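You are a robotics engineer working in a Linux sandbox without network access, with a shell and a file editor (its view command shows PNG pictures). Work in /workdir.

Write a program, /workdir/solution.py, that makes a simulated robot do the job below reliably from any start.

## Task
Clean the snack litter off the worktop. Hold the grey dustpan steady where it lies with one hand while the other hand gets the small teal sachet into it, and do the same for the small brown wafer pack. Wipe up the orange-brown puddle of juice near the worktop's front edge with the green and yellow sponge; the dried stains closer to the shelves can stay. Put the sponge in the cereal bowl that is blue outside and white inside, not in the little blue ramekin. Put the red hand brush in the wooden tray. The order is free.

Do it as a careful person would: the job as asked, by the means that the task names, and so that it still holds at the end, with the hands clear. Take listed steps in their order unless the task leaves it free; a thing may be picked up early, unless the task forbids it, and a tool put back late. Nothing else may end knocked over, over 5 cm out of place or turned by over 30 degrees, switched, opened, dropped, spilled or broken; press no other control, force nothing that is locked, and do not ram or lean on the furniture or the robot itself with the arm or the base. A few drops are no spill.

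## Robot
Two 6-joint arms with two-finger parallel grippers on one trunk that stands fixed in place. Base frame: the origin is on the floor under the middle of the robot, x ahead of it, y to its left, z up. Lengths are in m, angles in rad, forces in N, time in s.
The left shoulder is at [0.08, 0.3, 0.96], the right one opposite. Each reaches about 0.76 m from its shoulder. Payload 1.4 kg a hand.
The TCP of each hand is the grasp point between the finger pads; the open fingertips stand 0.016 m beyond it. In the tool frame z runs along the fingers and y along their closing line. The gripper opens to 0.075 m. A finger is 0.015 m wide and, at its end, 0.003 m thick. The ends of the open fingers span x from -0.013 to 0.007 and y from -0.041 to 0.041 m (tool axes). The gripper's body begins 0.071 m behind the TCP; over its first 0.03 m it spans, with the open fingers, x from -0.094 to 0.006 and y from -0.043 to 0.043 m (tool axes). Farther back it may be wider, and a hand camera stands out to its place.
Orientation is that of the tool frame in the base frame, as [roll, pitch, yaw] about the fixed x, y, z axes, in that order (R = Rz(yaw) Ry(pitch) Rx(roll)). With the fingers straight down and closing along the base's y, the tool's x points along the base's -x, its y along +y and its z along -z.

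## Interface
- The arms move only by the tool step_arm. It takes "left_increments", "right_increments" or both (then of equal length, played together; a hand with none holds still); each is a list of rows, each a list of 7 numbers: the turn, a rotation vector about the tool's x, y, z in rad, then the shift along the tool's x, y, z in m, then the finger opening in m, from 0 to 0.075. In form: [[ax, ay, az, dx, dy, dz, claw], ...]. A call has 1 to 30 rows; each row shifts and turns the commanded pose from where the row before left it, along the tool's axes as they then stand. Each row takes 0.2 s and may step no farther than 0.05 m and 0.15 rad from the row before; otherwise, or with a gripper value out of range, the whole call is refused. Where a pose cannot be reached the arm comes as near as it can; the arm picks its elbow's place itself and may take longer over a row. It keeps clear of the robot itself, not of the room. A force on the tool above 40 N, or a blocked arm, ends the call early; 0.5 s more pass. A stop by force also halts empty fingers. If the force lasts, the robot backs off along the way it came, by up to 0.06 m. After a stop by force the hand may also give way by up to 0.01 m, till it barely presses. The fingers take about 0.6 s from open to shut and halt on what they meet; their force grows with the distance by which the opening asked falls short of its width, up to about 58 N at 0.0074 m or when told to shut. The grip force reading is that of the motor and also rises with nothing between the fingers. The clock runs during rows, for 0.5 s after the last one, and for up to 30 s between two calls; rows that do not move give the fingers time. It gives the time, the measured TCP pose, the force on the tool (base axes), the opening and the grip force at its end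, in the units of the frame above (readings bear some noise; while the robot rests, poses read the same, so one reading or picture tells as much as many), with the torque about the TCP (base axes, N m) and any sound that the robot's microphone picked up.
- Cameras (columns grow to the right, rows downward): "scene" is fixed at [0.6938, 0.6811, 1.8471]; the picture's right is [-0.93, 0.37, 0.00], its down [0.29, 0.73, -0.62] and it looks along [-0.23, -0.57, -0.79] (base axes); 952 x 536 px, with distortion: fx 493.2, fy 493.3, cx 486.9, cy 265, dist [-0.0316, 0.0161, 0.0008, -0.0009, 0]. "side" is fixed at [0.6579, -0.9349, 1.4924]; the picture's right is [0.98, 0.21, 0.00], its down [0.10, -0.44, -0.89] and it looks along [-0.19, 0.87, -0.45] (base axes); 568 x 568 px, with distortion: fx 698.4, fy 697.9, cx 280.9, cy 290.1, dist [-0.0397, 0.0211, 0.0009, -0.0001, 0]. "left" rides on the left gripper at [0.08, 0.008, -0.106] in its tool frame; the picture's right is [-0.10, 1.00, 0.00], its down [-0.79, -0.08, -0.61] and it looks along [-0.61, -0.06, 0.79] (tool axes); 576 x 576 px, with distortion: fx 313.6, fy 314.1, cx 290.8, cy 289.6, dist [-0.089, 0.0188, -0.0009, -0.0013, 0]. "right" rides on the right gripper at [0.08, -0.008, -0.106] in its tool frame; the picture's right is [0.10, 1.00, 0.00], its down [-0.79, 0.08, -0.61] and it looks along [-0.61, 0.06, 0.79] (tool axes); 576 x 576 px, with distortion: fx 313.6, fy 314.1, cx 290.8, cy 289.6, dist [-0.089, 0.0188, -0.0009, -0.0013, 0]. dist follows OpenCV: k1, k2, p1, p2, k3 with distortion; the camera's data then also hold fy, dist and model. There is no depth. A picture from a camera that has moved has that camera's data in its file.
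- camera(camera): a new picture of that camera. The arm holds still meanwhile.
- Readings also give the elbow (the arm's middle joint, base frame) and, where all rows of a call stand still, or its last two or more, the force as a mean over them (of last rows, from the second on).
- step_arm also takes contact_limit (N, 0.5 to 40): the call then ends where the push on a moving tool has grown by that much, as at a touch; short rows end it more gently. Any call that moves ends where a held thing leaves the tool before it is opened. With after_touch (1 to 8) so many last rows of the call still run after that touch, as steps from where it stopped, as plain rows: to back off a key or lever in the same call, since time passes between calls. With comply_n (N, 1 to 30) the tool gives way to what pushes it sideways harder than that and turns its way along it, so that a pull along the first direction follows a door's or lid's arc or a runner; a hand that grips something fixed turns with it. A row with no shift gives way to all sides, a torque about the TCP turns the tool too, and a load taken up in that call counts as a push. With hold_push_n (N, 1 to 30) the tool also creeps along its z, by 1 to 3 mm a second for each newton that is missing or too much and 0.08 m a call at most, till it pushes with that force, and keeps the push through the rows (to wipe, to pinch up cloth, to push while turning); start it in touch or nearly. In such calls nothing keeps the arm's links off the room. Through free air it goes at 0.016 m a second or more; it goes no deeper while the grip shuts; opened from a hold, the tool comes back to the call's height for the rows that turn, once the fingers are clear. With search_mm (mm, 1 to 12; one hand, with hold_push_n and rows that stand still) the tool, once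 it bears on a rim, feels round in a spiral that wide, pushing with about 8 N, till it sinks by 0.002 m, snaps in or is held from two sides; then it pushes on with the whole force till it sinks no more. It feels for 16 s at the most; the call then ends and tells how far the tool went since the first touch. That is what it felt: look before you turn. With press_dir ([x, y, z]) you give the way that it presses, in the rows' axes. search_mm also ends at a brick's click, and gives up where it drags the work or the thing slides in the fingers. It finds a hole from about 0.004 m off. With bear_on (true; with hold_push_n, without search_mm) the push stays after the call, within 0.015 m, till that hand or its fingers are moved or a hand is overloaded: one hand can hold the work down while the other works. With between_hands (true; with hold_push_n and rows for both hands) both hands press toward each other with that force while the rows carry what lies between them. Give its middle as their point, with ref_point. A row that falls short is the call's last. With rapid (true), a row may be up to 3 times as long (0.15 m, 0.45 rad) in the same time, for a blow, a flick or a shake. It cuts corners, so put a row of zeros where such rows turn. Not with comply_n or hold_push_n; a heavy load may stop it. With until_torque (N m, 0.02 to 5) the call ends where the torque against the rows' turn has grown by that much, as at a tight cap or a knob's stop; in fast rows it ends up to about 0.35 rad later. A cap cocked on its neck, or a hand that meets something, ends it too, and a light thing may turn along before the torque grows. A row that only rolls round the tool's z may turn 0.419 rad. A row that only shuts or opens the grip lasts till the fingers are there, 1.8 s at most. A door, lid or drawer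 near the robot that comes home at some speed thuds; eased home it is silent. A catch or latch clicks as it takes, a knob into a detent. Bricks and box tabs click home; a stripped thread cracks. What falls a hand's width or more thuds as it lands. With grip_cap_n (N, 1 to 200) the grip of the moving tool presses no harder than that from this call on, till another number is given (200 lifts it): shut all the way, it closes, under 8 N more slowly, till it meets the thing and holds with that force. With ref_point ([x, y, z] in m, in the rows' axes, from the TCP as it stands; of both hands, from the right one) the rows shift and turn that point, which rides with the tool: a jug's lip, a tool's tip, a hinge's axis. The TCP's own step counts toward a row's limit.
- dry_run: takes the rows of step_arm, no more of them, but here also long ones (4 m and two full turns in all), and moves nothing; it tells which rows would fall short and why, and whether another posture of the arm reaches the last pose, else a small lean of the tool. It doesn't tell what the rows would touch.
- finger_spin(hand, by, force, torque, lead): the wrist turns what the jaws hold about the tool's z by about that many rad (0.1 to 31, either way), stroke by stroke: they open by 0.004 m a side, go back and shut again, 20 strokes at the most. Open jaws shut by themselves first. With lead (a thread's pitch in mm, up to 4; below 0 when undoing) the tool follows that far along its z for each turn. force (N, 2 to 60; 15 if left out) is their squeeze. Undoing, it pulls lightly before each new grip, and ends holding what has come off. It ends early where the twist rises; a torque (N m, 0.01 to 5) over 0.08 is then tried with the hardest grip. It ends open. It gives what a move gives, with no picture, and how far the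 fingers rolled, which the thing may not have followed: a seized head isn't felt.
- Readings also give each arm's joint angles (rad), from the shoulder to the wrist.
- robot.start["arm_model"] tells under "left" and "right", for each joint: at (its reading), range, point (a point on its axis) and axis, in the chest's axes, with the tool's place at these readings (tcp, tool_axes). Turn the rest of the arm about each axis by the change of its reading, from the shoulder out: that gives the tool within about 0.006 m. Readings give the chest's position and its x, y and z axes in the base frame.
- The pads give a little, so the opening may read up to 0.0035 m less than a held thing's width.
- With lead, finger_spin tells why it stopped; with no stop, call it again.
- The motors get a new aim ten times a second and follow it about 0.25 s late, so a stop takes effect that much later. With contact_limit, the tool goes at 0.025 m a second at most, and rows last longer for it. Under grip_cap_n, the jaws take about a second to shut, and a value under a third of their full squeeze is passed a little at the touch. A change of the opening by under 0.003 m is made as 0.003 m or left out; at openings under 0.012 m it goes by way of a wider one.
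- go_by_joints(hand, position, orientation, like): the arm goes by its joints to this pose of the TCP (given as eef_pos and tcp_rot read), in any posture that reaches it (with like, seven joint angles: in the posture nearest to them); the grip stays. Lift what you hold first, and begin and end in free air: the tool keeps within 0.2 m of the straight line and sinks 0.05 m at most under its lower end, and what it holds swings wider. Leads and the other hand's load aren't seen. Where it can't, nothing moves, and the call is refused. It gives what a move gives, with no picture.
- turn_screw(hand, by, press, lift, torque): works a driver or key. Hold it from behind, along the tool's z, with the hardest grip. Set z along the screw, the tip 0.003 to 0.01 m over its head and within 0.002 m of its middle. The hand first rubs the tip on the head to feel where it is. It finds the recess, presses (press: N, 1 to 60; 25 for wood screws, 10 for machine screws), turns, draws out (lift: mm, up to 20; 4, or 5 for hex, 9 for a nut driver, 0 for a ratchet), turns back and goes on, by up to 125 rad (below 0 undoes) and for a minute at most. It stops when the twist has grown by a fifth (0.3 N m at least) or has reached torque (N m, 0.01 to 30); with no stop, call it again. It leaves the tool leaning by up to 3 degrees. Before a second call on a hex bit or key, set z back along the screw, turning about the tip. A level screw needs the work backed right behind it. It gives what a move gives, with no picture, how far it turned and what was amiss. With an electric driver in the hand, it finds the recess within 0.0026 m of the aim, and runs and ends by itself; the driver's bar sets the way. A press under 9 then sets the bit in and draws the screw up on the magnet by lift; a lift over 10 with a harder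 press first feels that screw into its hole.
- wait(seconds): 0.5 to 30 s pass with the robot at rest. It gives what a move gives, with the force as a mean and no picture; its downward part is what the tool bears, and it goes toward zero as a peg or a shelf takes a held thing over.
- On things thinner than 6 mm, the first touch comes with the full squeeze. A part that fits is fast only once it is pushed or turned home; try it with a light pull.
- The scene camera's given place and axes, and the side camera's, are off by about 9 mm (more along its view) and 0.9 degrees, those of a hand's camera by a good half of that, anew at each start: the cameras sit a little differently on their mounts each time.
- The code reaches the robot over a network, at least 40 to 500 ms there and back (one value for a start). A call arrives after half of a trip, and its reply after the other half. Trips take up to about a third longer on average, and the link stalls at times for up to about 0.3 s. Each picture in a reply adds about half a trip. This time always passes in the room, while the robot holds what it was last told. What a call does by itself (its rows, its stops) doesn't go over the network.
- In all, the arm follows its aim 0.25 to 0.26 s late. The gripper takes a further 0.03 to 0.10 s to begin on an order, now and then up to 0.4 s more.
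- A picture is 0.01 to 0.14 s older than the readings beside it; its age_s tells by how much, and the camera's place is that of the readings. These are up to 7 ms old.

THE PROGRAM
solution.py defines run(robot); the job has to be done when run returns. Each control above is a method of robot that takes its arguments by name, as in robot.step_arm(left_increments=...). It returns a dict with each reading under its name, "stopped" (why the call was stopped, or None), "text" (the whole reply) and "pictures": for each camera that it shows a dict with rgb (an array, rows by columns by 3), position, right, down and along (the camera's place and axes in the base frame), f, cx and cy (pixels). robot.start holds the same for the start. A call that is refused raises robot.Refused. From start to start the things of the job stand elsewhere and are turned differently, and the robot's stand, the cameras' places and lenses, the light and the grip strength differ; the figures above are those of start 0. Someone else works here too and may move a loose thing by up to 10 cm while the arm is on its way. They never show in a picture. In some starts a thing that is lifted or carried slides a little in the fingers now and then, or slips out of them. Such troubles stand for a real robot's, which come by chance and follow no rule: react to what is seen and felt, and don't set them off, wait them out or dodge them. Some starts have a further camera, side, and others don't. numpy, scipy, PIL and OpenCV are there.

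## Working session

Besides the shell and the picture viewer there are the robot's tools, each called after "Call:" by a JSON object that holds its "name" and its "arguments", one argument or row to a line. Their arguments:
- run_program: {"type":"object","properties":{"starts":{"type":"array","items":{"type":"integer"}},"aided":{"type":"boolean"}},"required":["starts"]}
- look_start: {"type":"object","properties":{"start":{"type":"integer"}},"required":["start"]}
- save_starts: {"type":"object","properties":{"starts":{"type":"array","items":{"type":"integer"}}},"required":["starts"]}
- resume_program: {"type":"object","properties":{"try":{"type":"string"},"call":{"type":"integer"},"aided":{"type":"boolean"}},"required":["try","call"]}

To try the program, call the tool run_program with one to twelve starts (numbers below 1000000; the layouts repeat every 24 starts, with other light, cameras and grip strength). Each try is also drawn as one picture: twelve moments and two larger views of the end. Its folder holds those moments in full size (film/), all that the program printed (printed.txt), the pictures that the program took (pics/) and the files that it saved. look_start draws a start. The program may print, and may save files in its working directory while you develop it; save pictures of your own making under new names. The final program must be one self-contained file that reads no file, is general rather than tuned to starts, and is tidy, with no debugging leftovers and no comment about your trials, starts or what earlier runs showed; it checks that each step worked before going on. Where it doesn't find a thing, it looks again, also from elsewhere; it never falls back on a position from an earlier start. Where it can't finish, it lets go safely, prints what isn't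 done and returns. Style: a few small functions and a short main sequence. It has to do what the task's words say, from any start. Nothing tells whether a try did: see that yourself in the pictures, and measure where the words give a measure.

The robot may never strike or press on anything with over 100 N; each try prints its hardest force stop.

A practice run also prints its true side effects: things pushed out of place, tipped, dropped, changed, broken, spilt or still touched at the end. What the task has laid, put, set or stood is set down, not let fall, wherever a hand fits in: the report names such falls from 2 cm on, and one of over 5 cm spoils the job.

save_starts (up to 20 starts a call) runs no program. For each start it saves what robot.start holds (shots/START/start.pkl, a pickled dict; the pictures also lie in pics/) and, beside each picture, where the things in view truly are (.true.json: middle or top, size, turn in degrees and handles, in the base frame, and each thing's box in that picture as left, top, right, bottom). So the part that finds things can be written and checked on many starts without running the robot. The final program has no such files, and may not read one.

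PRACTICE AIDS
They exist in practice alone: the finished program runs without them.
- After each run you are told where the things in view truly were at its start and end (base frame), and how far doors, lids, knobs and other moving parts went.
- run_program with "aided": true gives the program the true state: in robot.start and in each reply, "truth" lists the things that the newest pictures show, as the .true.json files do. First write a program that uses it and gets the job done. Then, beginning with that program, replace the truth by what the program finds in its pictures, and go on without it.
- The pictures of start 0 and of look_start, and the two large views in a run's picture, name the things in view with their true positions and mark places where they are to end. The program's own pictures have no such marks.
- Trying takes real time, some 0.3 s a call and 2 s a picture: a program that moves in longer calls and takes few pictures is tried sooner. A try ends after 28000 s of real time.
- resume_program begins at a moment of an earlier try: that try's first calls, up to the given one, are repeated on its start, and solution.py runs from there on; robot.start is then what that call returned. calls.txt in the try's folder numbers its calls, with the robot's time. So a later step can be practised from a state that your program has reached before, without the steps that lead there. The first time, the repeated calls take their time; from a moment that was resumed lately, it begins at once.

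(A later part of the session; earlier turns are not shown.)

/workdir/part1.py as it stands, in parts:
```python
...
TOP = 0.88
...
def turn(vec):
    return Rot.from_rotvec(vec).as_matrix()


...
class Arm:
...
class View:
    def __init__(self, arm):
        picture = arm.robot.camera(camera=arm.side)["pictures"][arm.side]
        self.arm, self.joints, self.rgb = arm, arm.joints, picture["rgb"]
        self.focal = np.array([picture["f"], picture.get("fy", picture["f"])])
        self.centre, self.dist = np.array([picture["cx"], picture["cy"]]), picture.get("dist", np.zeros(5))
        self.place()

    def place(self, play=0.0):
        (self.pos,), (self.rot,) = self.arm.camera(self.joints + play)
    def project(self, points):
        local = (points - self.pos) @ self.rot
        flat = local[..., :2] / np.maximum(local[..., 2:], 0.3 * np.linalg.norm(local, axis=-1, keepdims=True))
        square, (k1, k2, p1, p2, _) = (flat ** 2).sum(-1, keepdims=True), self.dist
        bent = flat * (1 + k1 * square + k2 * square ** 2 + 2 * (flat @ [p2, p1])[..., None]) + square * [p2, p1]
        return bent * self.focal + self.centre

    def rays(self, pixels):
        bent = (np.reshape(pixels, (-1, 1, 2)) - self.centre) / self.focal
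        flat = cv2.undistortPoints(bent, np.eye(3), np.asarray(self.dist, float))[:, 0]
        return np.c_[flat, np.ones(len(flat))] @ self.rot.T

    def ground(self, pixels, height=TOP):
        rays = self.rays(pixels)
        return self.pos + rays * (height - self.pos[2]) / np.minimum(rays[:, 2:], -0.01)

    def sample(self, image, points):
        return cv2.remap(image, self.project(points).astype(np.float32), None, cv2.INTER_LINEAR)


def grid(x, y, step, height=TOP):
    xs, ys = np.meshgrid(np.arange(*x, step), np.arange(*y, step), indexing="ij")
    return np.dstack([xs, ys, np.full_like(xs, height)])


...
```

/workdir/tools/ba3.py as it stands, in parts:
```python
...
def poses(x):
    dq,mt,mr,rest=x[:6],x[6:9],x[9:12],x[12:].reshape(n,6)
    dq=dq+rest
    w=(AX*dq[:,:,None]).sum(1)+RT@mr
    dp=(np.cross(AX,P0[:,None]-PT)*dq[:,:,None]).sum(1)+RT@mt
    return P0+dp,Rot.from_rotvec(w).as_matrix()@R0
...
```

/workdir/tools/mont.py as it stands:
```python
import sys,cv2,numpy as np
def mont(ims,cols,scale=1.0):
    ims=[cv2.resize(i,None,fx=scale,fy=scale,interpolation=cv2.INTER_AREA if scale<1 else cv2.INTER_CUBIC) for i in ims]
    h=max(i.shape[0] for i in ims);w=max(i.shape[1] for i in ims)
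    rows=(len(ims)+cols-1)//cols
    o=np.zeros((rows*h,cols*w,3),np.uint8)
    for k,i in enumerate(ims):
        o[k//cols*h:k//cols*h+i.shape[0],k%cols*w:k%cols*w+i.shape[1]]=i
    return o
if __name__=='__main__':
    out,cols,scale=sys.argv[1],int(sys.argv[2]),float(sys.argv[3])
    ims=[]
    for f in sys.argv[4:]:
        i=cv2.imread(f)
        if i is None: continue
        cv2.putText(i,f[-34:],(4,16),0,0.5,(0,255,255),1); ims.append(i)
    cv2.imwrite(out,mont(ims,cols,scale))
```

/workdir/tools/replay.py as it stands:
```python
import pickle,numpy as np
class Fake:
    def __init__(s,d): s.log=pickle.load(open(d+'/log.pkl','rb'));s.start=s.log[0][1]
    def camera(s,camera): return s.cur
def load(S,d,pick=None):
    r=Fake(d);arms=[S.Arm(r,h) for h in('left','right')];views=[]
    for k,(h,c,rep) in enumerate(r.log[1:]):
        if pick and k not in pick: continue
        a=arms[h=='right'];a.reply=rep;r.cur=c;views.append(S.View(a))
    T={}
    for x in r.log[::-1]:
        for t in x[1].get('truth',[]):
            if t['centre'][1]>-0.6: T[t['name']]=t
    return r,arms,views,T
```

```bash
cd /workdir
cat >> tools/replay.py <<'E'
def loadcal(S,s,run='005'):
    d=f'runs/{run}_start{s}';r,arms,views,T=load(S,d)
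    A,V=pickle.load(open(d+'/cal.pkl','rb'))
    for a,(e,h) in zip(arms,A): a.errors,a.hidden=e,h
    for v,(p,R) in zip(views,V): v.pos,v.rot=p,R
    return r,arms,views,T
E
cat > /tmp/t3.py <<'E'
import sys;sys.path[:0]=['/workdir','/workdir/tools']
import part1 as S,numpy as np,cv2
from replay import *;from mont import mont
ims=[]
for s,ks in((3,(1,2,3,8)),(8,(1,2,3,8)),(10,(1,2,7,11))):
    r,arms,views,T=loadcal(S,s)
    for k in ks: ims.append(views[k].rgb[:330,:,::-1].copy())
cv2.imwrite('view/a.png',mont(ims,4,0.87))
E
python3 /tmp/t3.py
```

```text
(no output)
```

View /workdir/view/a.png

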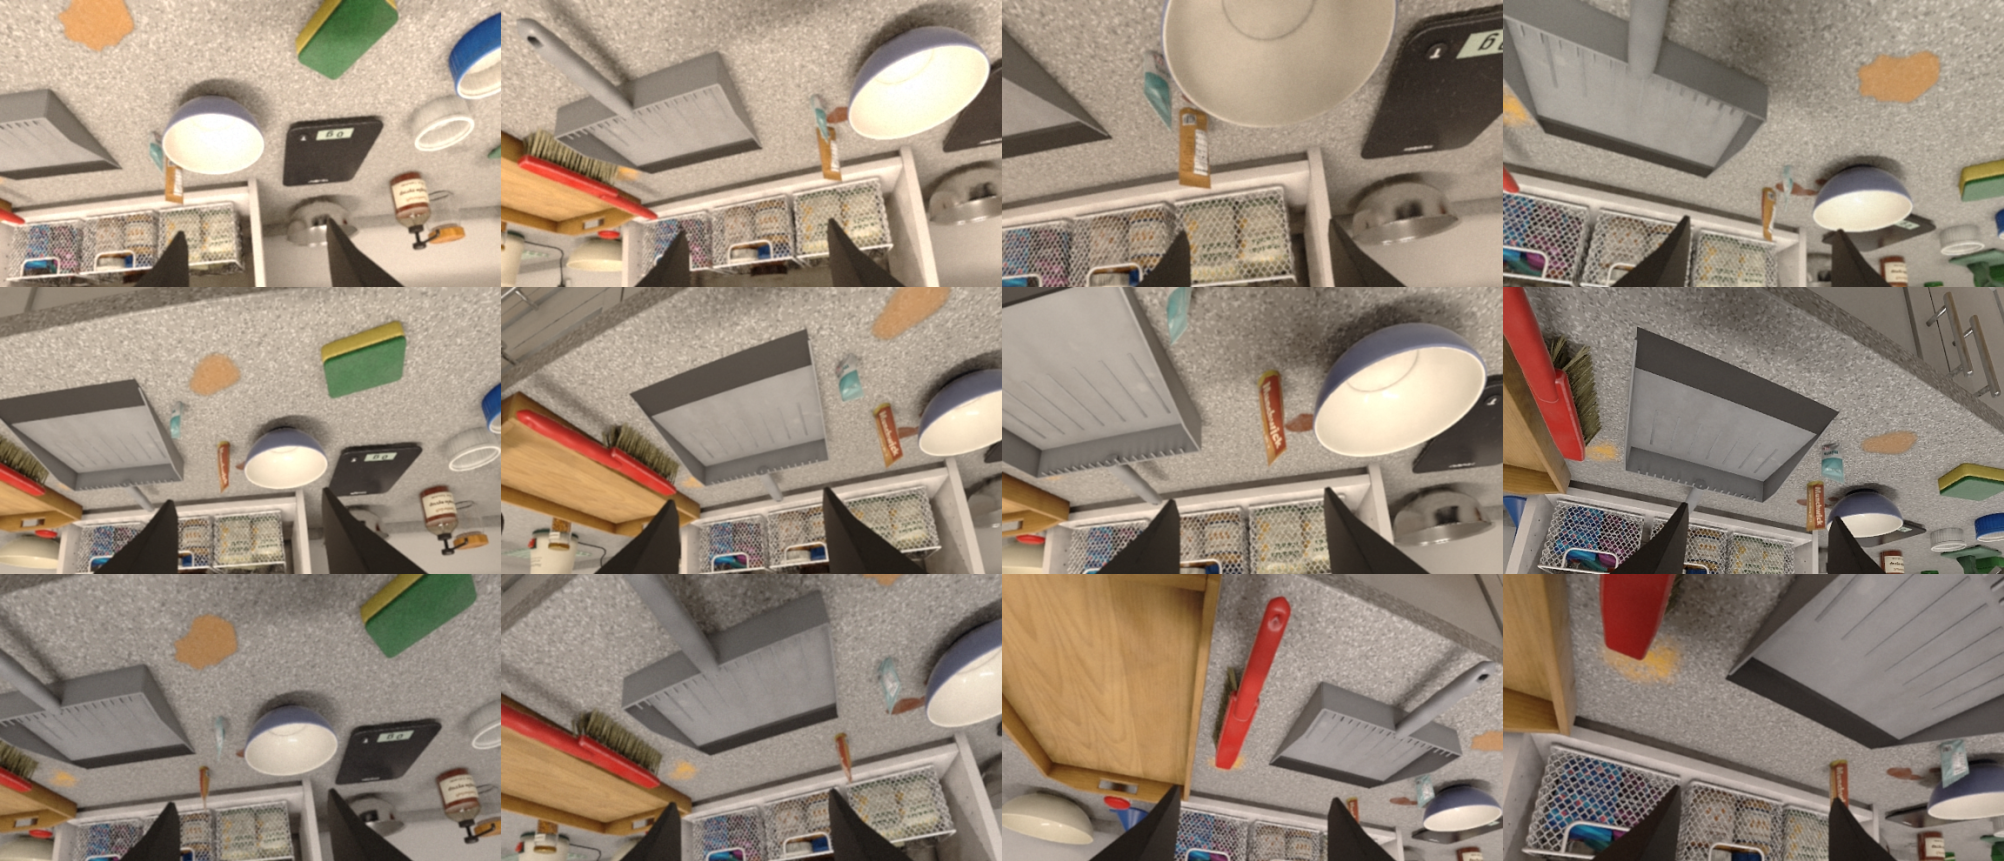

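```bash
cd /workdir; cat > /tmp/t4.py <<'E'
import sys;sys.path[:0]=['/workdir','/workdir/tools']
import part1 as S,numpy as np,cv2
from replay import *;from mont import mont
np.set_printoptions(suppress=True,precision=2,linewidth=170)
def chroma(v):
    L=np.log(cv2.GaussianBlur(v.rgb.astype('f'),(0,0),1.0)+8)
    return L
def white(v):
    g=S.grid((0.4,0.8),(-0.15,0.6),0.01);uv=v.project(g).reshape(-1,2);ok=(uv[:,0]>0)&(uv[:,0]<575)&(uv[:,1]>0)&(uv[:,1]<240)
    L=chroma(v)[uv[ok,1].astype(int),uv[ok,0].astype(int)]
    c=np.c_[L[:,0]-L[:,1],L[:,2]-L[:,1],L[:,1]];m=np.median(c[np.abs(c[:,0]-c[:,1])<0.35],0);return m
ims=[]
for s in (0,1,2,3,4,7,8,10,12,15,19,21):
    r,arms,views,T=loadcal(S,s)
    W=np.array([white(v) for v in views]);print(s,'L',W[[0,1,4,5]].mean(0),W[[0,1,4,5]].std(0),'R',W[8:11].mean(0),W[8:11].std(0))
    if s in(3,10,15):
      for k in(2,8):
        v=views[k];L=chroma(v);w=W[[0,1,4,5]].mean(0) if k<6 else W[9]
        c=(L[...,2]-L[...,0])-(w[1]-w[0]);c=cv2.GaussianBlur(c,(0,0),1.5)
        g=np.log(v.rgb.astype('f').mean(2)+8);hp=np.abs(cv2.GaussianBlur(g,(0,0),.8)-cv2.GaussianBlur(g,(0,0),2.5));t=cv2.medianBlur(np.uint8(np.clip(hp*5000,0,255)),9)
        ims+=[cv2.applyColorMap(np.uint8(np.clip(128+c*800,0,255))[:300],cv2.COLORMAP_JET),cv2.applyColorMap(t[:300],cv2.COLORMAP_JET)]
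cv2.imwrite('view/a.png',mont(ims,4,0.8))
E
python3 /tmp/t4.py
```

```text
0 L [ 0.05 -0.06  5.07] [0.   0.   0.04] R [ 0.04 -0.03  4.99] [0.   0.   0.03]
1 L [ 0.06 -0.06  5.04] [0.   0.   0.02] R [ 0.06 -0.07  4.92] [0.   0.   0.05]
2 L [ 0.07 -0.09  5.13] [0.   0.   0.04] R [ 0.05 -0.07  5.08] [0.   0.   0.05]
3 L [ 0.09 -0.11  5.17] [0.   0.   0.13] R [ 0.05 -0.09  5.14] [0.   0.   0.01]
4 L [ 0.07 -0.11  5.01] [0.   0.   0.05] R [ 0.07 -0.07  5.06] [0.   0.   0.07]
7 L [ 0.07 -0.07  4.99] [0.   0.   0.01] R [ 0.06 -0.09  5.1 ] [0.   0.   0.02]
8 L [ 0.07 -0.1   5.13] [0.   0.   0.04] R [ 0.04 -0.04  4.96] [0.   0.01 0.04]
10 L [ 0.06 -0.06  5.  ] [0.   0.   0.03] R [ 0.06 -0.05  4.96] [0.   0.   0.03]
12 L [ 0.07 -0.08  5.02] [0.   0.   0.05] R [ 0.03 -0.06  5.  ] [0.   0.   0.07]
15 L [ 0.05 -0.04  5.01] [0.   0.   0.04] R [ 0.05 -0.04  4.92] [0.   0.   0.03]
19 L [ 0.06 -0.08  4.89] [0.   0.   0.12] R [ 0.04 -0.08  4.9 ] [0.   0.   0.03]
21 L [ 0.08 -0.09  5.  ] [0.   0.   0.04] R [ 0.04 -0.07  5.04] [0.   0.   0.01]
```

View /workdir/view/a.png

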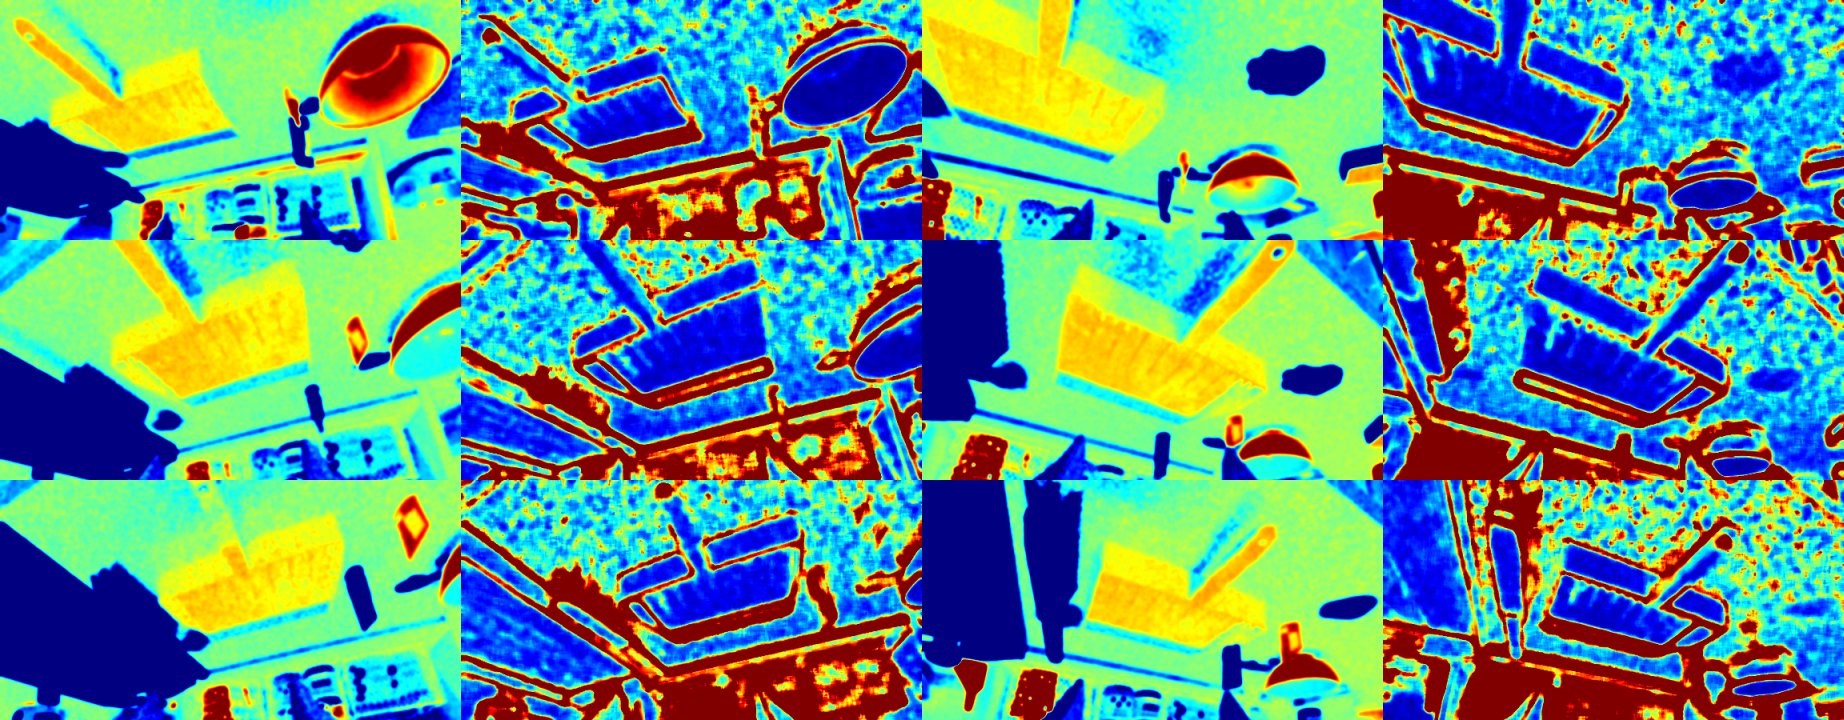

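```bash
cd /workdir; cat > /tmp/t5.py <<'E'
import sys;sys.path[:0]=['/workdir','/workdir/tools']
import part1 as S,numpy as np,cv2
from replay import *;from mont import mont
ims=[]
def crop(v,box,sc):
    x0,y0,x1,y1=box;im=cv2.resize(v.rgb[y0:y1,x0:x1,::-1],None,fx=sc,fy=sc,interpolation=cv2.INTER_CUBIC)
    for x in range((x0+49)//50*50,x1,50): cv2.putText(im,'|%d'%x,(int((x-x0+.5)*sc)-2,12),0,.4,(0,255,255))
    for y in range((y0+49)//50*50,y1,50): cv2.putText(im,'-%d'%y,(0,int((y-y0+.5)*sc)+3),0,.4,(0,255,255))
    return im
r,arms,views,T=loadcal(S,10)
ims+=[crop(views[7],(230,0,576,260),2.6),crop(views[2],(0,0,346,260),2.6)]
r,arms,views,T=loadcal(S,8)
ims+=[crop(views[8],(0,0,446,260),2),crop(views[6],(80,0,526,260),2)]
cv2.imwrite('view/a.png',mont(ims,2))
E
python3 /tmp/t5.py
```

```text
(no output)
```

View /workdir/view/a.png

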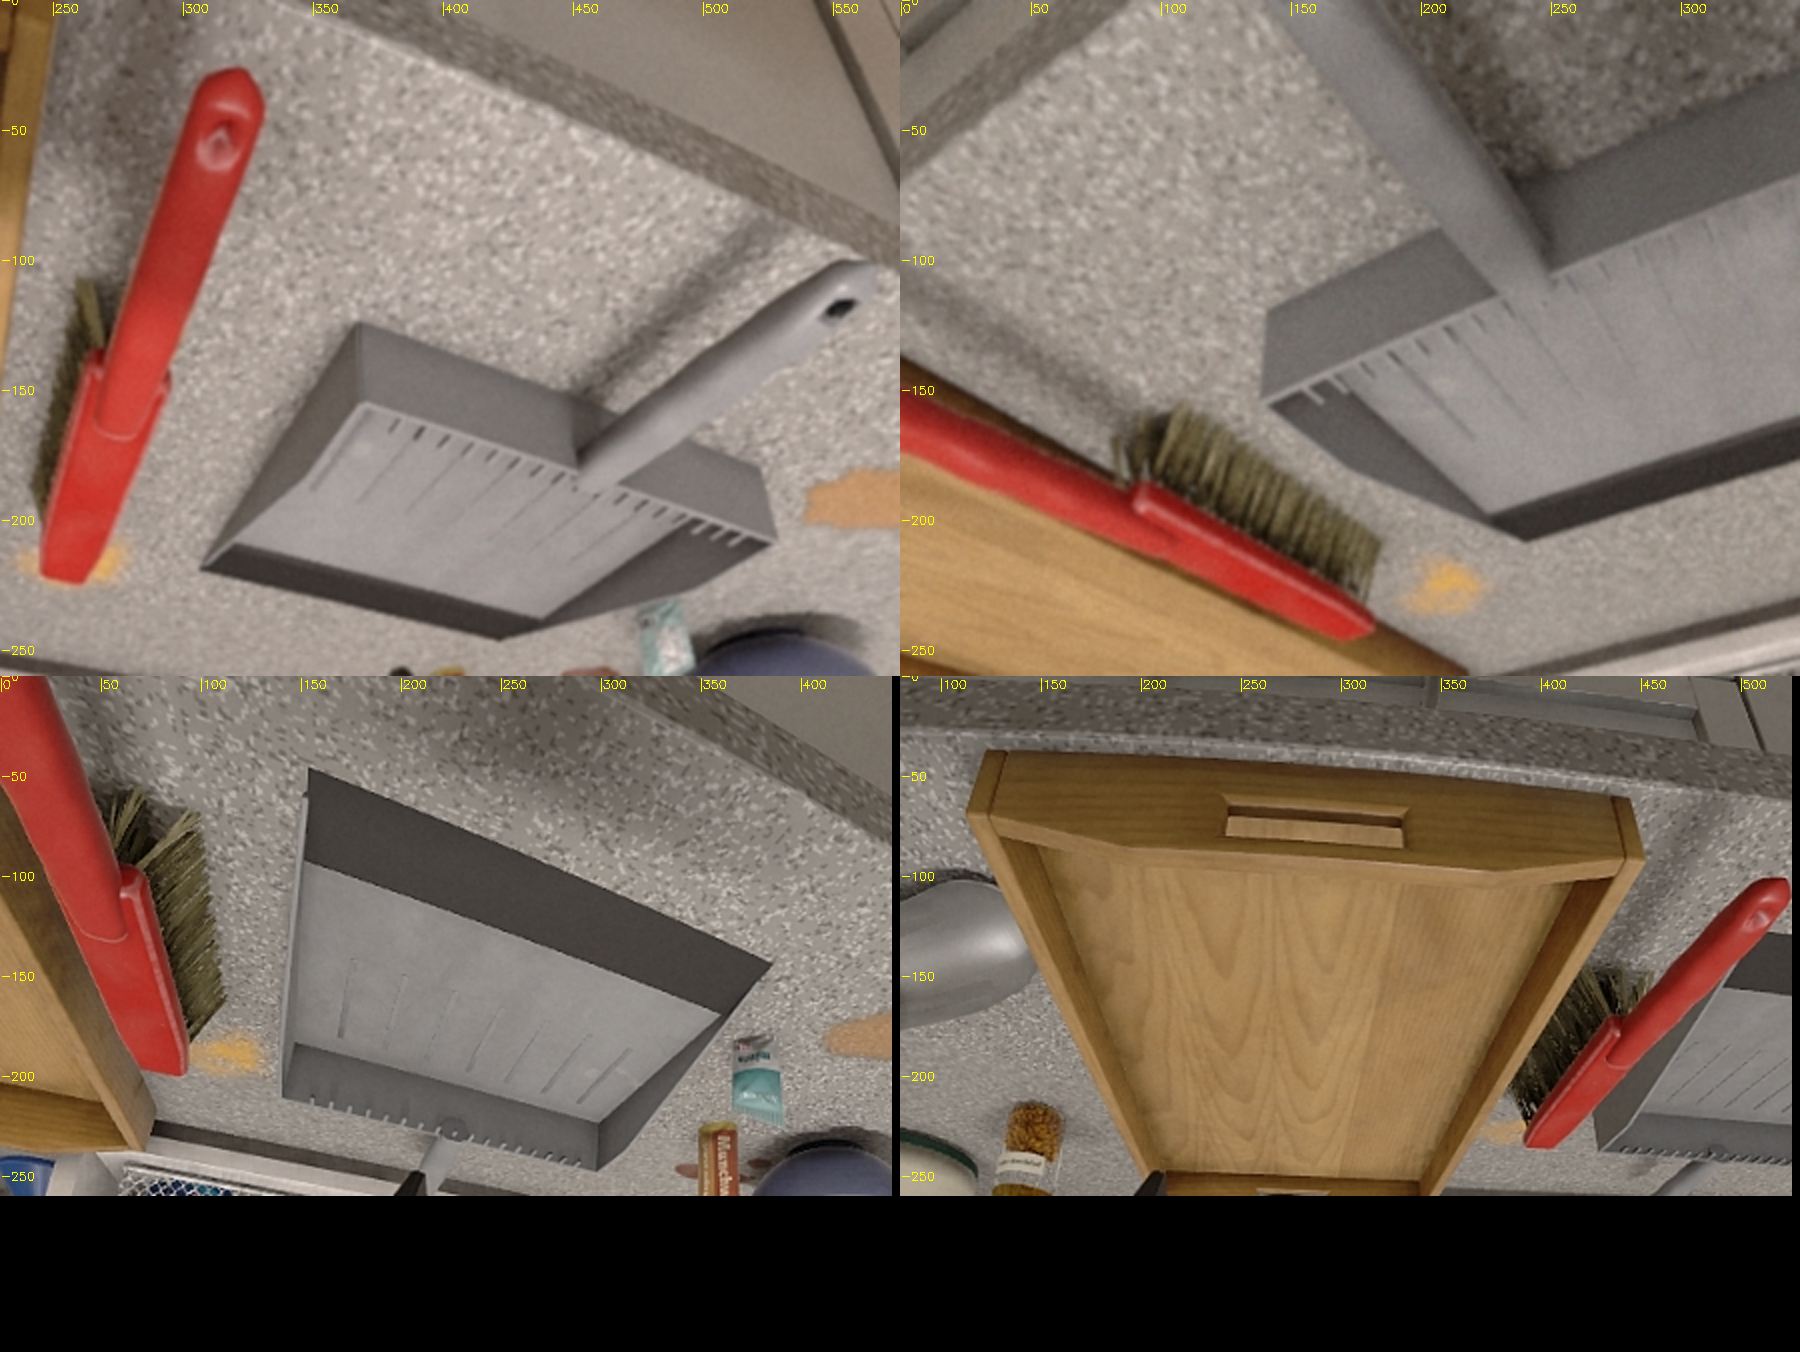

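```bash
cd /workdir
cat > /tmp/t6.py <<'E'
import sys;sys.path[:0]=['/workdir','/workdir/tools']
import part1 as S,numpy as np,cv2
from replay import *
np.set_printoptions(suppress=True,precision=1,linewidth=170)
r,arms,views,T=loadcal(S,10);v=views[7]
def px(x,y,x0=230,sc=2.6,y0=0): return [x0+x/sc-.5,(y-y0)/sc-.5]
def above(v,p,base):
    d=v.rays(p)[0];t=((base-v.pos)[:2]@d[:2])/(d[:2]@d[:2]);return v.pos+t*d
c=np.array(T['dustpan']['centre']);c[2]=.88
for n,p,q in(('backR',(360,323),(363,403)),('backL',(760,468),(777,542)),('lipR',(201,569),None),('lipL',(500,640),None),('lipinR',(235,545),None),('lipinL',(543,618),None)):
    g=v.ground(px(*p))[0];print(n,(g-c)*1000,(above(v,px(*q),g)-c)*1000 if q else '')
for z in(.91,.92,.93): print('kinks',z,(v.ground([px(300,482),px(700,587)],z)-c)*1000)
for z in(.93,.94): print('handle',z,(v.ground([px(600,475),px(860,270)],z)-c)*1000)
c=np.array(T['hand brush']['centre']);c[2]=.88
for z in(.935,.945,.955):print('brush',z,((v.ground([px(235,68),px(190,110),px(265,110),px(88,352),px(170,380),px(42,578),px(88,582),px(115,435)],z)-c)*1000)[:,:2].ravel())
r,arms,views,T=loadcal(S,8);v=views[6];c=np.array(T['wooden tray']['centre']);c[2]=.88
f=lambda x,y:px(x-900,y,80,2,676)
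for p,q in(((985,750),(967,812)),((1632,798),(1645,860))):
    g=v.ground(f(*p))[0];print('tray',(g-c)*1000,(above(v,f(*q),g)-c)*1000)
print((v.ground([f(1130,847),f(1490,870)],.942)-c)*1000)
E
python3 /tmp/t6.py
```

```text
backR [ -52.5 -125.7    0. ] [ -52.3 -126.2   46.4]
backL [-45.6 116.1   0. ] [-44.6 115.5  46.5]
lipR [ 159.2 -132.4    0. ] 
lipL [166.9 106.    0. ] 
lipinR [ 125.6 -120.5    0. ] 
lipinL [128.1 113.8   0. ] 
kinks 0.91 [[  21.8 -122.    30. ]
 [  21.2  138.    30. ]]
kinks 0.92 [[  10.6 -127.    40. ]
 [  10.   123.5   40. ]]
kinks 0.93 [[  -0.7 -132.    50. ]
 [  -1.3  109.    50. ]]
handle 0.93 [[ -54.6   -7.5   50. ]
 [-171.3   -0.8   50. ]]
handle 0.94 [[ -63.8  -17.5   60. ]
 [-175.9  -11.    60. ]]
brush 0.935 [-144.2   -4.4 -129.7  -12.9 -136.2    7.5  -32.4  -24.6  -28.8    9.2  136.   -20.5  130.9    5.2    9.1   -5.1]
brush 0.945 [-149.2   -5.9 -135.4  -14.1 -141.6    5.4  -42.   -25.4  -38.5    7.1  119.7  -21.4  114.8    3.3   -2.1   -6.6]
brush 0.955 [-154.3   -7.5 -141.   -15.3 -147.     3.4  -51.5  -26.1  -48.2    5.   103.4  -22.3   98.7    1.3  -13.3   -8.1]
tray [-235.  -156.5    0. ] [-234.6 -155.9   40.9]
tray [-231.4  153.6    0. ] [-230.8  152.9   41.6]
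[[-235.7  -80.4   62. ]
 [-234.3   75.3   62. ]]
```

```bash
cd /workdir; cat > part2.py <<'E'
from part1 import *
from scipy.optimize import minimize

# hue range (degrees) and chroma range in the plane of log(R/G), log(B/G), with the worktop as white
COLOURS = {"red": (-20, 12, 0.6, 9), "brown": (-85, -15, 0.3, 9), "juice": (-70, -40, 0.12, 0.6), "wood": (-85, -50, 0.25, 9),
           "sponge": (-160, -75, 0.35, 9), "teal": (150, 205, 0.07, 9), "blue": (75, 125, 0.15, 9),
           "steel": (90, 175, 0.02, 0.1)}


def slab(*sections):
    """Top and bottom outline of a body given by sections (x, half width, bottom, top) in mm."""
    x, half, low, high = np.transpose(sections) / 1000
    return [np.c_[np.r_[x, x[::-1]], np.r_[half, -half[::-1]], np.r_[z, z[::-1]]] for z in (high, low)]


def ovals(*levels):
    """Outlines of a round body given by levels (half length, half width, height) in mm."""
    angle = np.linspace(0, 2 * np.pi, 16, endpoint=False)
    return [np.c_[a * np.cos(angle), b * np.sin(angle), np.full(16, z)] / 1000 for a, b, z in levels]


class Shape:
    """A thing's form: convex parts, each with its colour, and the ways it can lie."""

    def __init__(self, name, parts, rests=((0, 0),), period=180):
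        points = np.vstack([ring for _, rings in parts for ring in rings])
        middle = (points.min(0) + points.max(0)) / 2
        self.name, self.size, self.points = name, np.ptp(points, axis=0), points - middle
        self.parts = [(colour, [ring - middle for ring in rings]) for colour, rings in parts]
        self.poses = [Rot.from_euler("xyz", [*rest, yaw], degrees=True).as_matrix()
                      for rest in rests for yaw in range(0, 360 if any(rest) else period, 30)]


TRAY = Shape("wooden tray", [("wood", slab((-230, 155, 0, 41), (230, 155, 0, 41)))] +
             [("wood", slab((x - 5, 78, 0, 62), (x + 5, 78, 0, 62))) for x in (-225, 225)])
PAN = Shape("dustpan", [("dark", slab((130, 121, 0, 3), (170, 121, 0, 1))),
                        ("steel", slab((-49, 121, 0, 46), (13, 121, 0, 41), (130, 121, 0, 4))),
                        ("steel", slab((-171, 7, 50, 62), (-150, 13, 46, 64), (-49, 10, 30, 46)))], period=360)
BRUSH = Shape("hand brush", [(None, slab((-35, 17, 0, 40), (142, 14, 0, 40))),
                             ("red", slab((-33, 17, 44, 60), (90, 17, 44, 60), (140, 12, 44, 58))),
                             ("red", slab((-142, 6, 62, 74), (-125, 11, 58, 78), (5, 11, 50, 64)))],
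              rests=((0, 0), (90, 0), (-90, 0)), period=360)
BOWL = Shape("cereal bowl", [("blue", ovals((75, 75, 68), (68, 68, 42), (53, 53, 18), (32, 32, 3))),
                             (None, ovals((75, 75, 68)) + ovals((1, 1, 0))[:0])], period=1)
SPONGE = Shape("sponge", [("sponge", slab((-46, 28, 0, 31), (-42, 31, 0, 31), (42, 31, 0, 31), (46, 28, 0, 31)))], rests=((0, 0), (90, 0)))
SACHET = Shape("teal sachet", [("teal", ovals((16, 1, 66), (15, 8, 35), (15, 9, 0)))], rests=((0, 0), (90, 0)))
WAFER = Shape("wafer pack", [("brown", ovals((18, 1, 94), (17, 11, 45), (17, 12, 0)))], rests=((0, 0), (90, 0)))


def tones(rgb):
    """Per pixel: log(R/G), log(B/G) and log(G)."""
    red, green, blue = cv2.split(np.log(cv2.GaussianBlur(np.float32(rgb), (0, 0), 0.8) + 8))
    return np.dstack([red - green, blue - green, green])


def evidence(view, colour):
    """Per pixel, from -1 to 1: how much it speaks for this colour; 0 where something else may hide it."""
    if colour not in view.cache:
        a, b, light = cv2.split(np.float32(tones(view.rgb) - view.arm.white))
        if colour == "steel":
            a, b = cv2.blur(a, (3, 3)), cv2.blur(b, (3, 3))
        chroma = np.hypot(a, b)
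        if colour == "dark":
            vote = np.where(chroma < 0.2, np.clip((-0.5 - light) / 0.2, -1, 1), -1)
        else:
            first, last, least, most = COLOURS[colour]
            fits = ((np.degrees(np.arctan2(b, a)) - first) % 360 < last - first) & (chroma < most)
            vote = np.where(fits, np.clip(2 * (chroma / least - 1), -1, 1), -1)
        vote[(vote == -1) & (chroma > 0.25)] = -0.2
        view.cache[colour] = np.float32(vote * ~view.arm.hidden)
    return view.cache[colour]


class Thing:
    """A shape at a place."""

    def __init__(self, shape, xy, rot, floor=TOP):
        self.shape, self.rot, self.floor = shape, rot, floor
        self.pos = np.r_[xy, floor - (shape.points @ rot[2]).min()]

    def world(self, points):
        return points @ self.rot.T + self.pos

    def outline(self, view):
        """The picture's window around the thing, and in it each pixel's part (counted from 1)."""
        parts = [view.project(self.world(np.vstack(rings))) for _, rings in self.shape.parts]
        span = np.vstack(parts)
        low, high = (np.clip(edge, 0, view.rgb.shape[1::-1]).astype(int) for edge in (span.min(0), span.max(0) + 2))
        labels = np.zeros((high - low)[::-1], np.uint8)
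        for label, part in enumerate(parts if labels.size else [], 1):
            cv2.fillConvexPoly(labels, cv2.convexHull(np.int32(16 * (part - low))), label, shift=4)
        return np.s_[low[1]:high[1], low[0]:high[0]], labels

    def match(self, view):
        """The area (m2) that speaks for the thing less that against it, and the area in view."""
        window, labels = self.outline(view)
        votes = np.concatenate([evidence(view, colour)[window][labels == label]
                                for label, (colour, _) in enumerate(self.shape.parts, 1) if colour])
        return np.array([votes.sum(), np.count_nonzero(votes)]) * ((self.pos - view.pos) @ view.rot[:, 2] / view.focal[0]) ** 2


def refine(thing, views):
    """Shifts and turns a thing on its support until its outline fits the views best."""
    lever = thing.shape.size.max() / 2
    moved = lambda x: Thing(thing.shape, thing.pos[:2] + x[:2], turn([0, 0, x[2] / lever]) @ thing.rot, thing.floor)
    best = minimize(lambda x: -sum(moved(x).match(v)[0] for v in views), np.zeros(3), method="Nelder-Mead",
                    options={"initial_simplex": np.r_[np.zeros((1, 3)), 0.25 * lever * np.eye(3)], "xatol": 3e-4, "fatol": 1})
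    thing = moved(best.x)
    thing.score, area = sum(thing.match(v) for v in views)
    thing.quality = thing.score / max(area, 1e-6)
    return thing


def search(shape, views, floor=TOP):
    """The best fit of a shape on the worktop."""
    plan = grid((0.3, 0.85), (-0.75, 0.75), 0.005)
    colour, rings = shape.parts[len(shape.parts) // 2 if len(shape.parts) > 2 else 0]
    votes = sum(v.sample(np.maximum(evidence(v, colour), 0), plan + [0, 0, share * shape.size[2]])
                for v in views for share in (0.2, 0.5, 0.8))
    votes = cv2.GaussianBlur(votes, (0, 0), shape.size[:2].mean() / 0.02)
    peaks = np.flatnonzero((votes == cv2.dilate(votes, np.ones((9, 9)))) & (votes > 0.3 * votes.max()))
    spots = plan.reshape(-1, 3)[peaks[np.argsort(-votes.ravel()[peaks])[:4]], :2]
    middle = np.vstack(rings).mean(0)
    seeds = [Thing(shape, spot - (rot @ middle)[:2], rot, floor) for spot in spots for rot in shape.poses]
    seeds.sort(key=lambda seed: -sum(seed.match(v)[0] for v in views))
    return max((refine(seed, views) for seed in seeds[:4]), key=lambda thing: thing.score, default=None)
E
python3 - <<'E'
import re
s=open('part1.py').read()
s=s.replace('''        self.place()

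    def place''','''        self.cache = {}
        self.place()

    def place''')
open('part1.py','w').write(s)
E
cat > /tmp/t7.py <<'E'
import sys,time;sys.path[:0]=['/workdir','/workdir/tools']
import part2 as S,numpy as np,cv2
from replay import *;from mont import mont
np.set_printoptions(suppress=True,precision=1,linewidth=170)
def white(a,views):
    c=np.vstack([v.sample(S.tones(v.rgb),S.grid((.4,.8),(-.15,.6),.01)).reshape(-1,3)[v.sample(np.uint8(~a.hidden),S.grid((.4,.8),(-.15,.6),.01)).ravel()>0] for v in views if v.arm is a])
    c=c[(c[:,0]-c[:,1]<.35)];hist=np.median(c,0)
    a.white=hist
NAMES={'teal sachet':'mint sachet'}
def draw(v,things):
    im=v.rgb[...,::-1].copy()
    for t in things:
        for _,rings in t.shape.parts:
            cv2.polylines(im,[cv2.convexHull(np.int32(16*v.project(t.world(np.vstack(rings)))))],True,(0,255,255),1,cv2.LINE_AA,4)
    return im[:330]
if __name__=='__main__':
  for s in map(int,sys.argv[1:]):
    r,arms,views,T=loadcal(S,s)
    for a in arms: white(a,views)
    out=[];things=[]
    for sh in(S.TRAY,S.PAN,S.BRUSH,S.BOWL,S.SPONGE,S.SACHET,S.WAFER):
        t=time.time();th=S.search(sh,views);tt=T[NAMES.get(sh.name,sh.name)];things.append(th)
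        if sh is S.TRAY:
            for v in views:
                w,l=th.outline(v);e=S.evidence(v,'brown');m=np.zeros(e.shape,'u1');m[w]=l;e[cv2.dilate(m,np.ones((9,9)))>0]=0
        yaw=np.degrees(np.arctan2(th.rot[1,0],th.rot[0,0]))-tt.get('yaw',0);yaw=(yaw+90)%180-90
        out.append(f"{sh.name[-6:]} {(th.pos-tt['centre'])[:2]*1000} y{yaw if 'yaw' in tt and sh is not S.BOWL else 0:.0f} q{th.quality:.2f}{' LY' if th.rot[2,2]<.5 else ''} {time.time()-t:.0f}s")
    print(s,*out,sep='|')
    cv2.imwrite(f'/tmp/d{s}.png',mont([draw(views[k],things) for k in(1,2,3,7)],4,.85))
E
export OMP_NUM_THREADS=1 OPENBLAS_NUM_THREADS=1; python3 /tmp/t7.py 0 1 2 3 4 7 >/tmp/o1 2>&1 & python3 /tmp/t7.py 8 10 12 15 19 21 >/tmp/o2 2>&1; wait; cat /tmp/o1 /tmp/o2; python3 tools/mont.py view/a.png 1 1 /tmp/d{2,3,8,10}.png
```

```text
0|n tray [26.  -7.3] y-1 q0.76 2s|ustpan [ 7.4 -3.3] y-1 q0.47 2s| brush [ 9.3 -6.2] y-1 q0.59 1s|l bowl [14.1 -0.7] y0 q0.46 0s|sponge [ 6.8 -1.6] y0 q0.65 1s|sachet [ 3.5 -2.4] y-8 q0.19 1s|r pack [ 8.9 -5.3] y-30 q0.35 0s
1|n tray [ 36.7 -19.9] y-2 q0.79 2s|ustpan [  8.8 -16.5] y-1 q0.33 1s| brush [ 31.4 -16.9] y-2 q0.62 1s|l bowl [ 21.7 -18.1] y0 q0.39 0s|sponge [ 16.6 -13.4] y0 q0.85 0s|sachet [ 12.2 -16.8] y8 q0.14 1s|r pack [ -54.7 -834. ] y-59 q0.69 LY 0s
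2|n tray [44.1 -7.7] y-1 q0.75 2s|ustpan [ 3.  -4.4] y-0 q0.32 1s| brush [-0.6 -6. ] y-1 q0.53 1s|l bowl [ 7.8 -4.7] y0 q0.17 0s|sponge [ 4.1 -4.5] y0 q0.87 0s|sachet [ 0.7 -5.2] y-5 q0.10 0s|r pack [-1.4 -6. ] y8 q-0.00 0s
3|n tray [ 61.4 -11.1] y-2 q0.70 1s|ustpan [ 7.2 -9.9] y-2 q0.37 1s| brush [  3.5 -11.5] y-3 q0.34 1s|l bowl [18.1 -7.1] y0 q0.08 0s|sponge [17.3 -7.7] y0 q0.66 0s|sachet [ 10.3 -12.6] y0 q-0.31 0s|r pack [202.9 511.3] y67 q-0.01 LY 0s
4|n tray [ 35.1 -14.5] y-1 q0.79 2s|ustpan [ 59.6 -16.2] y-3 q0.16 1s| brush [ 26.8 -11.2] y-2 q0.60 1s|l bowl [29.8 -8.7] y0 q0.25 0s|sponge [21.3 -9.9] y0 q0.38 0s|sachet [ 23.  -11.7] y78 q-0.04 0s|r pack [ 19.7 -13.7] y-9 q0.24 0s
7|n tray [16.3 -5.9] y-1 q0.78 1s|ustpan [-0.8 -4.9] y-0 q0.34 1s| brush [16.3 -4.8] y-0 q0.52 1s|l bowl [4.8 0.9] y0 q0.34 0s|sponge [-2.9 -1.2] y0 q0.55 1s|sachet [-7.  -0.1] y-38 q0.00 0s|r pack [  -0.4 -819.4] y84 q0.65 LY 0s
8|n tray [ 3.2 -6.8] y-1 q0.79 2s|ustpan [ 7.8 -6.9] y-1 q0.54 1s| brush [15.2 -5.7] y-1 q0.53 1s|l bowl [ 9.6 -5.2] y0 q0.31 0s|sponge [ 6.  -6.2] y0 q0.58 1s|sachet [ 2.1 -5.9] y3 q0.08 1s|r pack [ 2.5 -6.3] y18 q0.36 0s
10|n tray [ -1.3 -11.9] y-1 q0.81 2s|ustpan [-2.5 -6.5] y-1 q0.41 2s| brush [13.  -7.9] y-1 q0.58 1s|l bowl [ 4.9 -5.9] y0 q0.37 0s|sponge [ 2.4 -5.1] y0 q0.88 0s|sachet [-2.1 -8.5] y7 q-0.03 1s|r pack [ -1.2 -10.7] y2 q0.11 0s
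12|n tray [ 9.3 -9.8] y-1 q0.82 2s|ustpan [ 4.2 -6.9] y-1 q0.42 1s| brush [  0.6 -10.9] y-2 q0.62 1s|l bowl [14.  -3.5] y0 q0.39 0s|sponge [ 6.7 -5.8] y0 q0.69 0s|sachet [ 4.1 -8.6] y-12 q-0.04 0s|r pack [ 200.4 -946. ] y65 q0.67 LY 0s
15|n tray [53.1  6.4] y1 q0.80 2s|ustpan [8.2 6. ] y0 q0.39 1s| brush [9.9 5.1] y0 q0.64 1s|l bowl [ 6.2 14.1] y0 q0.40 0s|sponge [0.  6.6] y0 q0.64 0s|sachet [2.1 5.7] y16 q-0.03 1s|r pack [4.2 9.4] y14 q0.21 0s
19|n tray [33.7 -1.2] y0 q0.82 1s|ustpan [ 3.5 -1.7] y-1 q0.17 1s| brush [8.6 1.5] y0 q0.58 1s|l bowl [6.1 6.5] y0 q0.37 0s|sponge [-2.   2.2] y0 q0.93 0s|sachet [0.8 2.4] y2 q-0.04 1s|r pack [-0.   3.1] y7 q0.33 0s
21|n tray [50.9 13.2] y1 q0.85 2s|ustpan [ 2.4 12.8] y1 q0.33 1s| brush [25.4 11.7] y1 q0.57 1s|l bowl [ 1.9 26.5] y0 q0.32 0s|sponge [-22.4  10.4] y0 q0.32 LY 0s|sachet [-1.6 12.4] y80 q-0.02 0s|r pack [   6.8 -816.5] y53 q0.61 LY 0s
```

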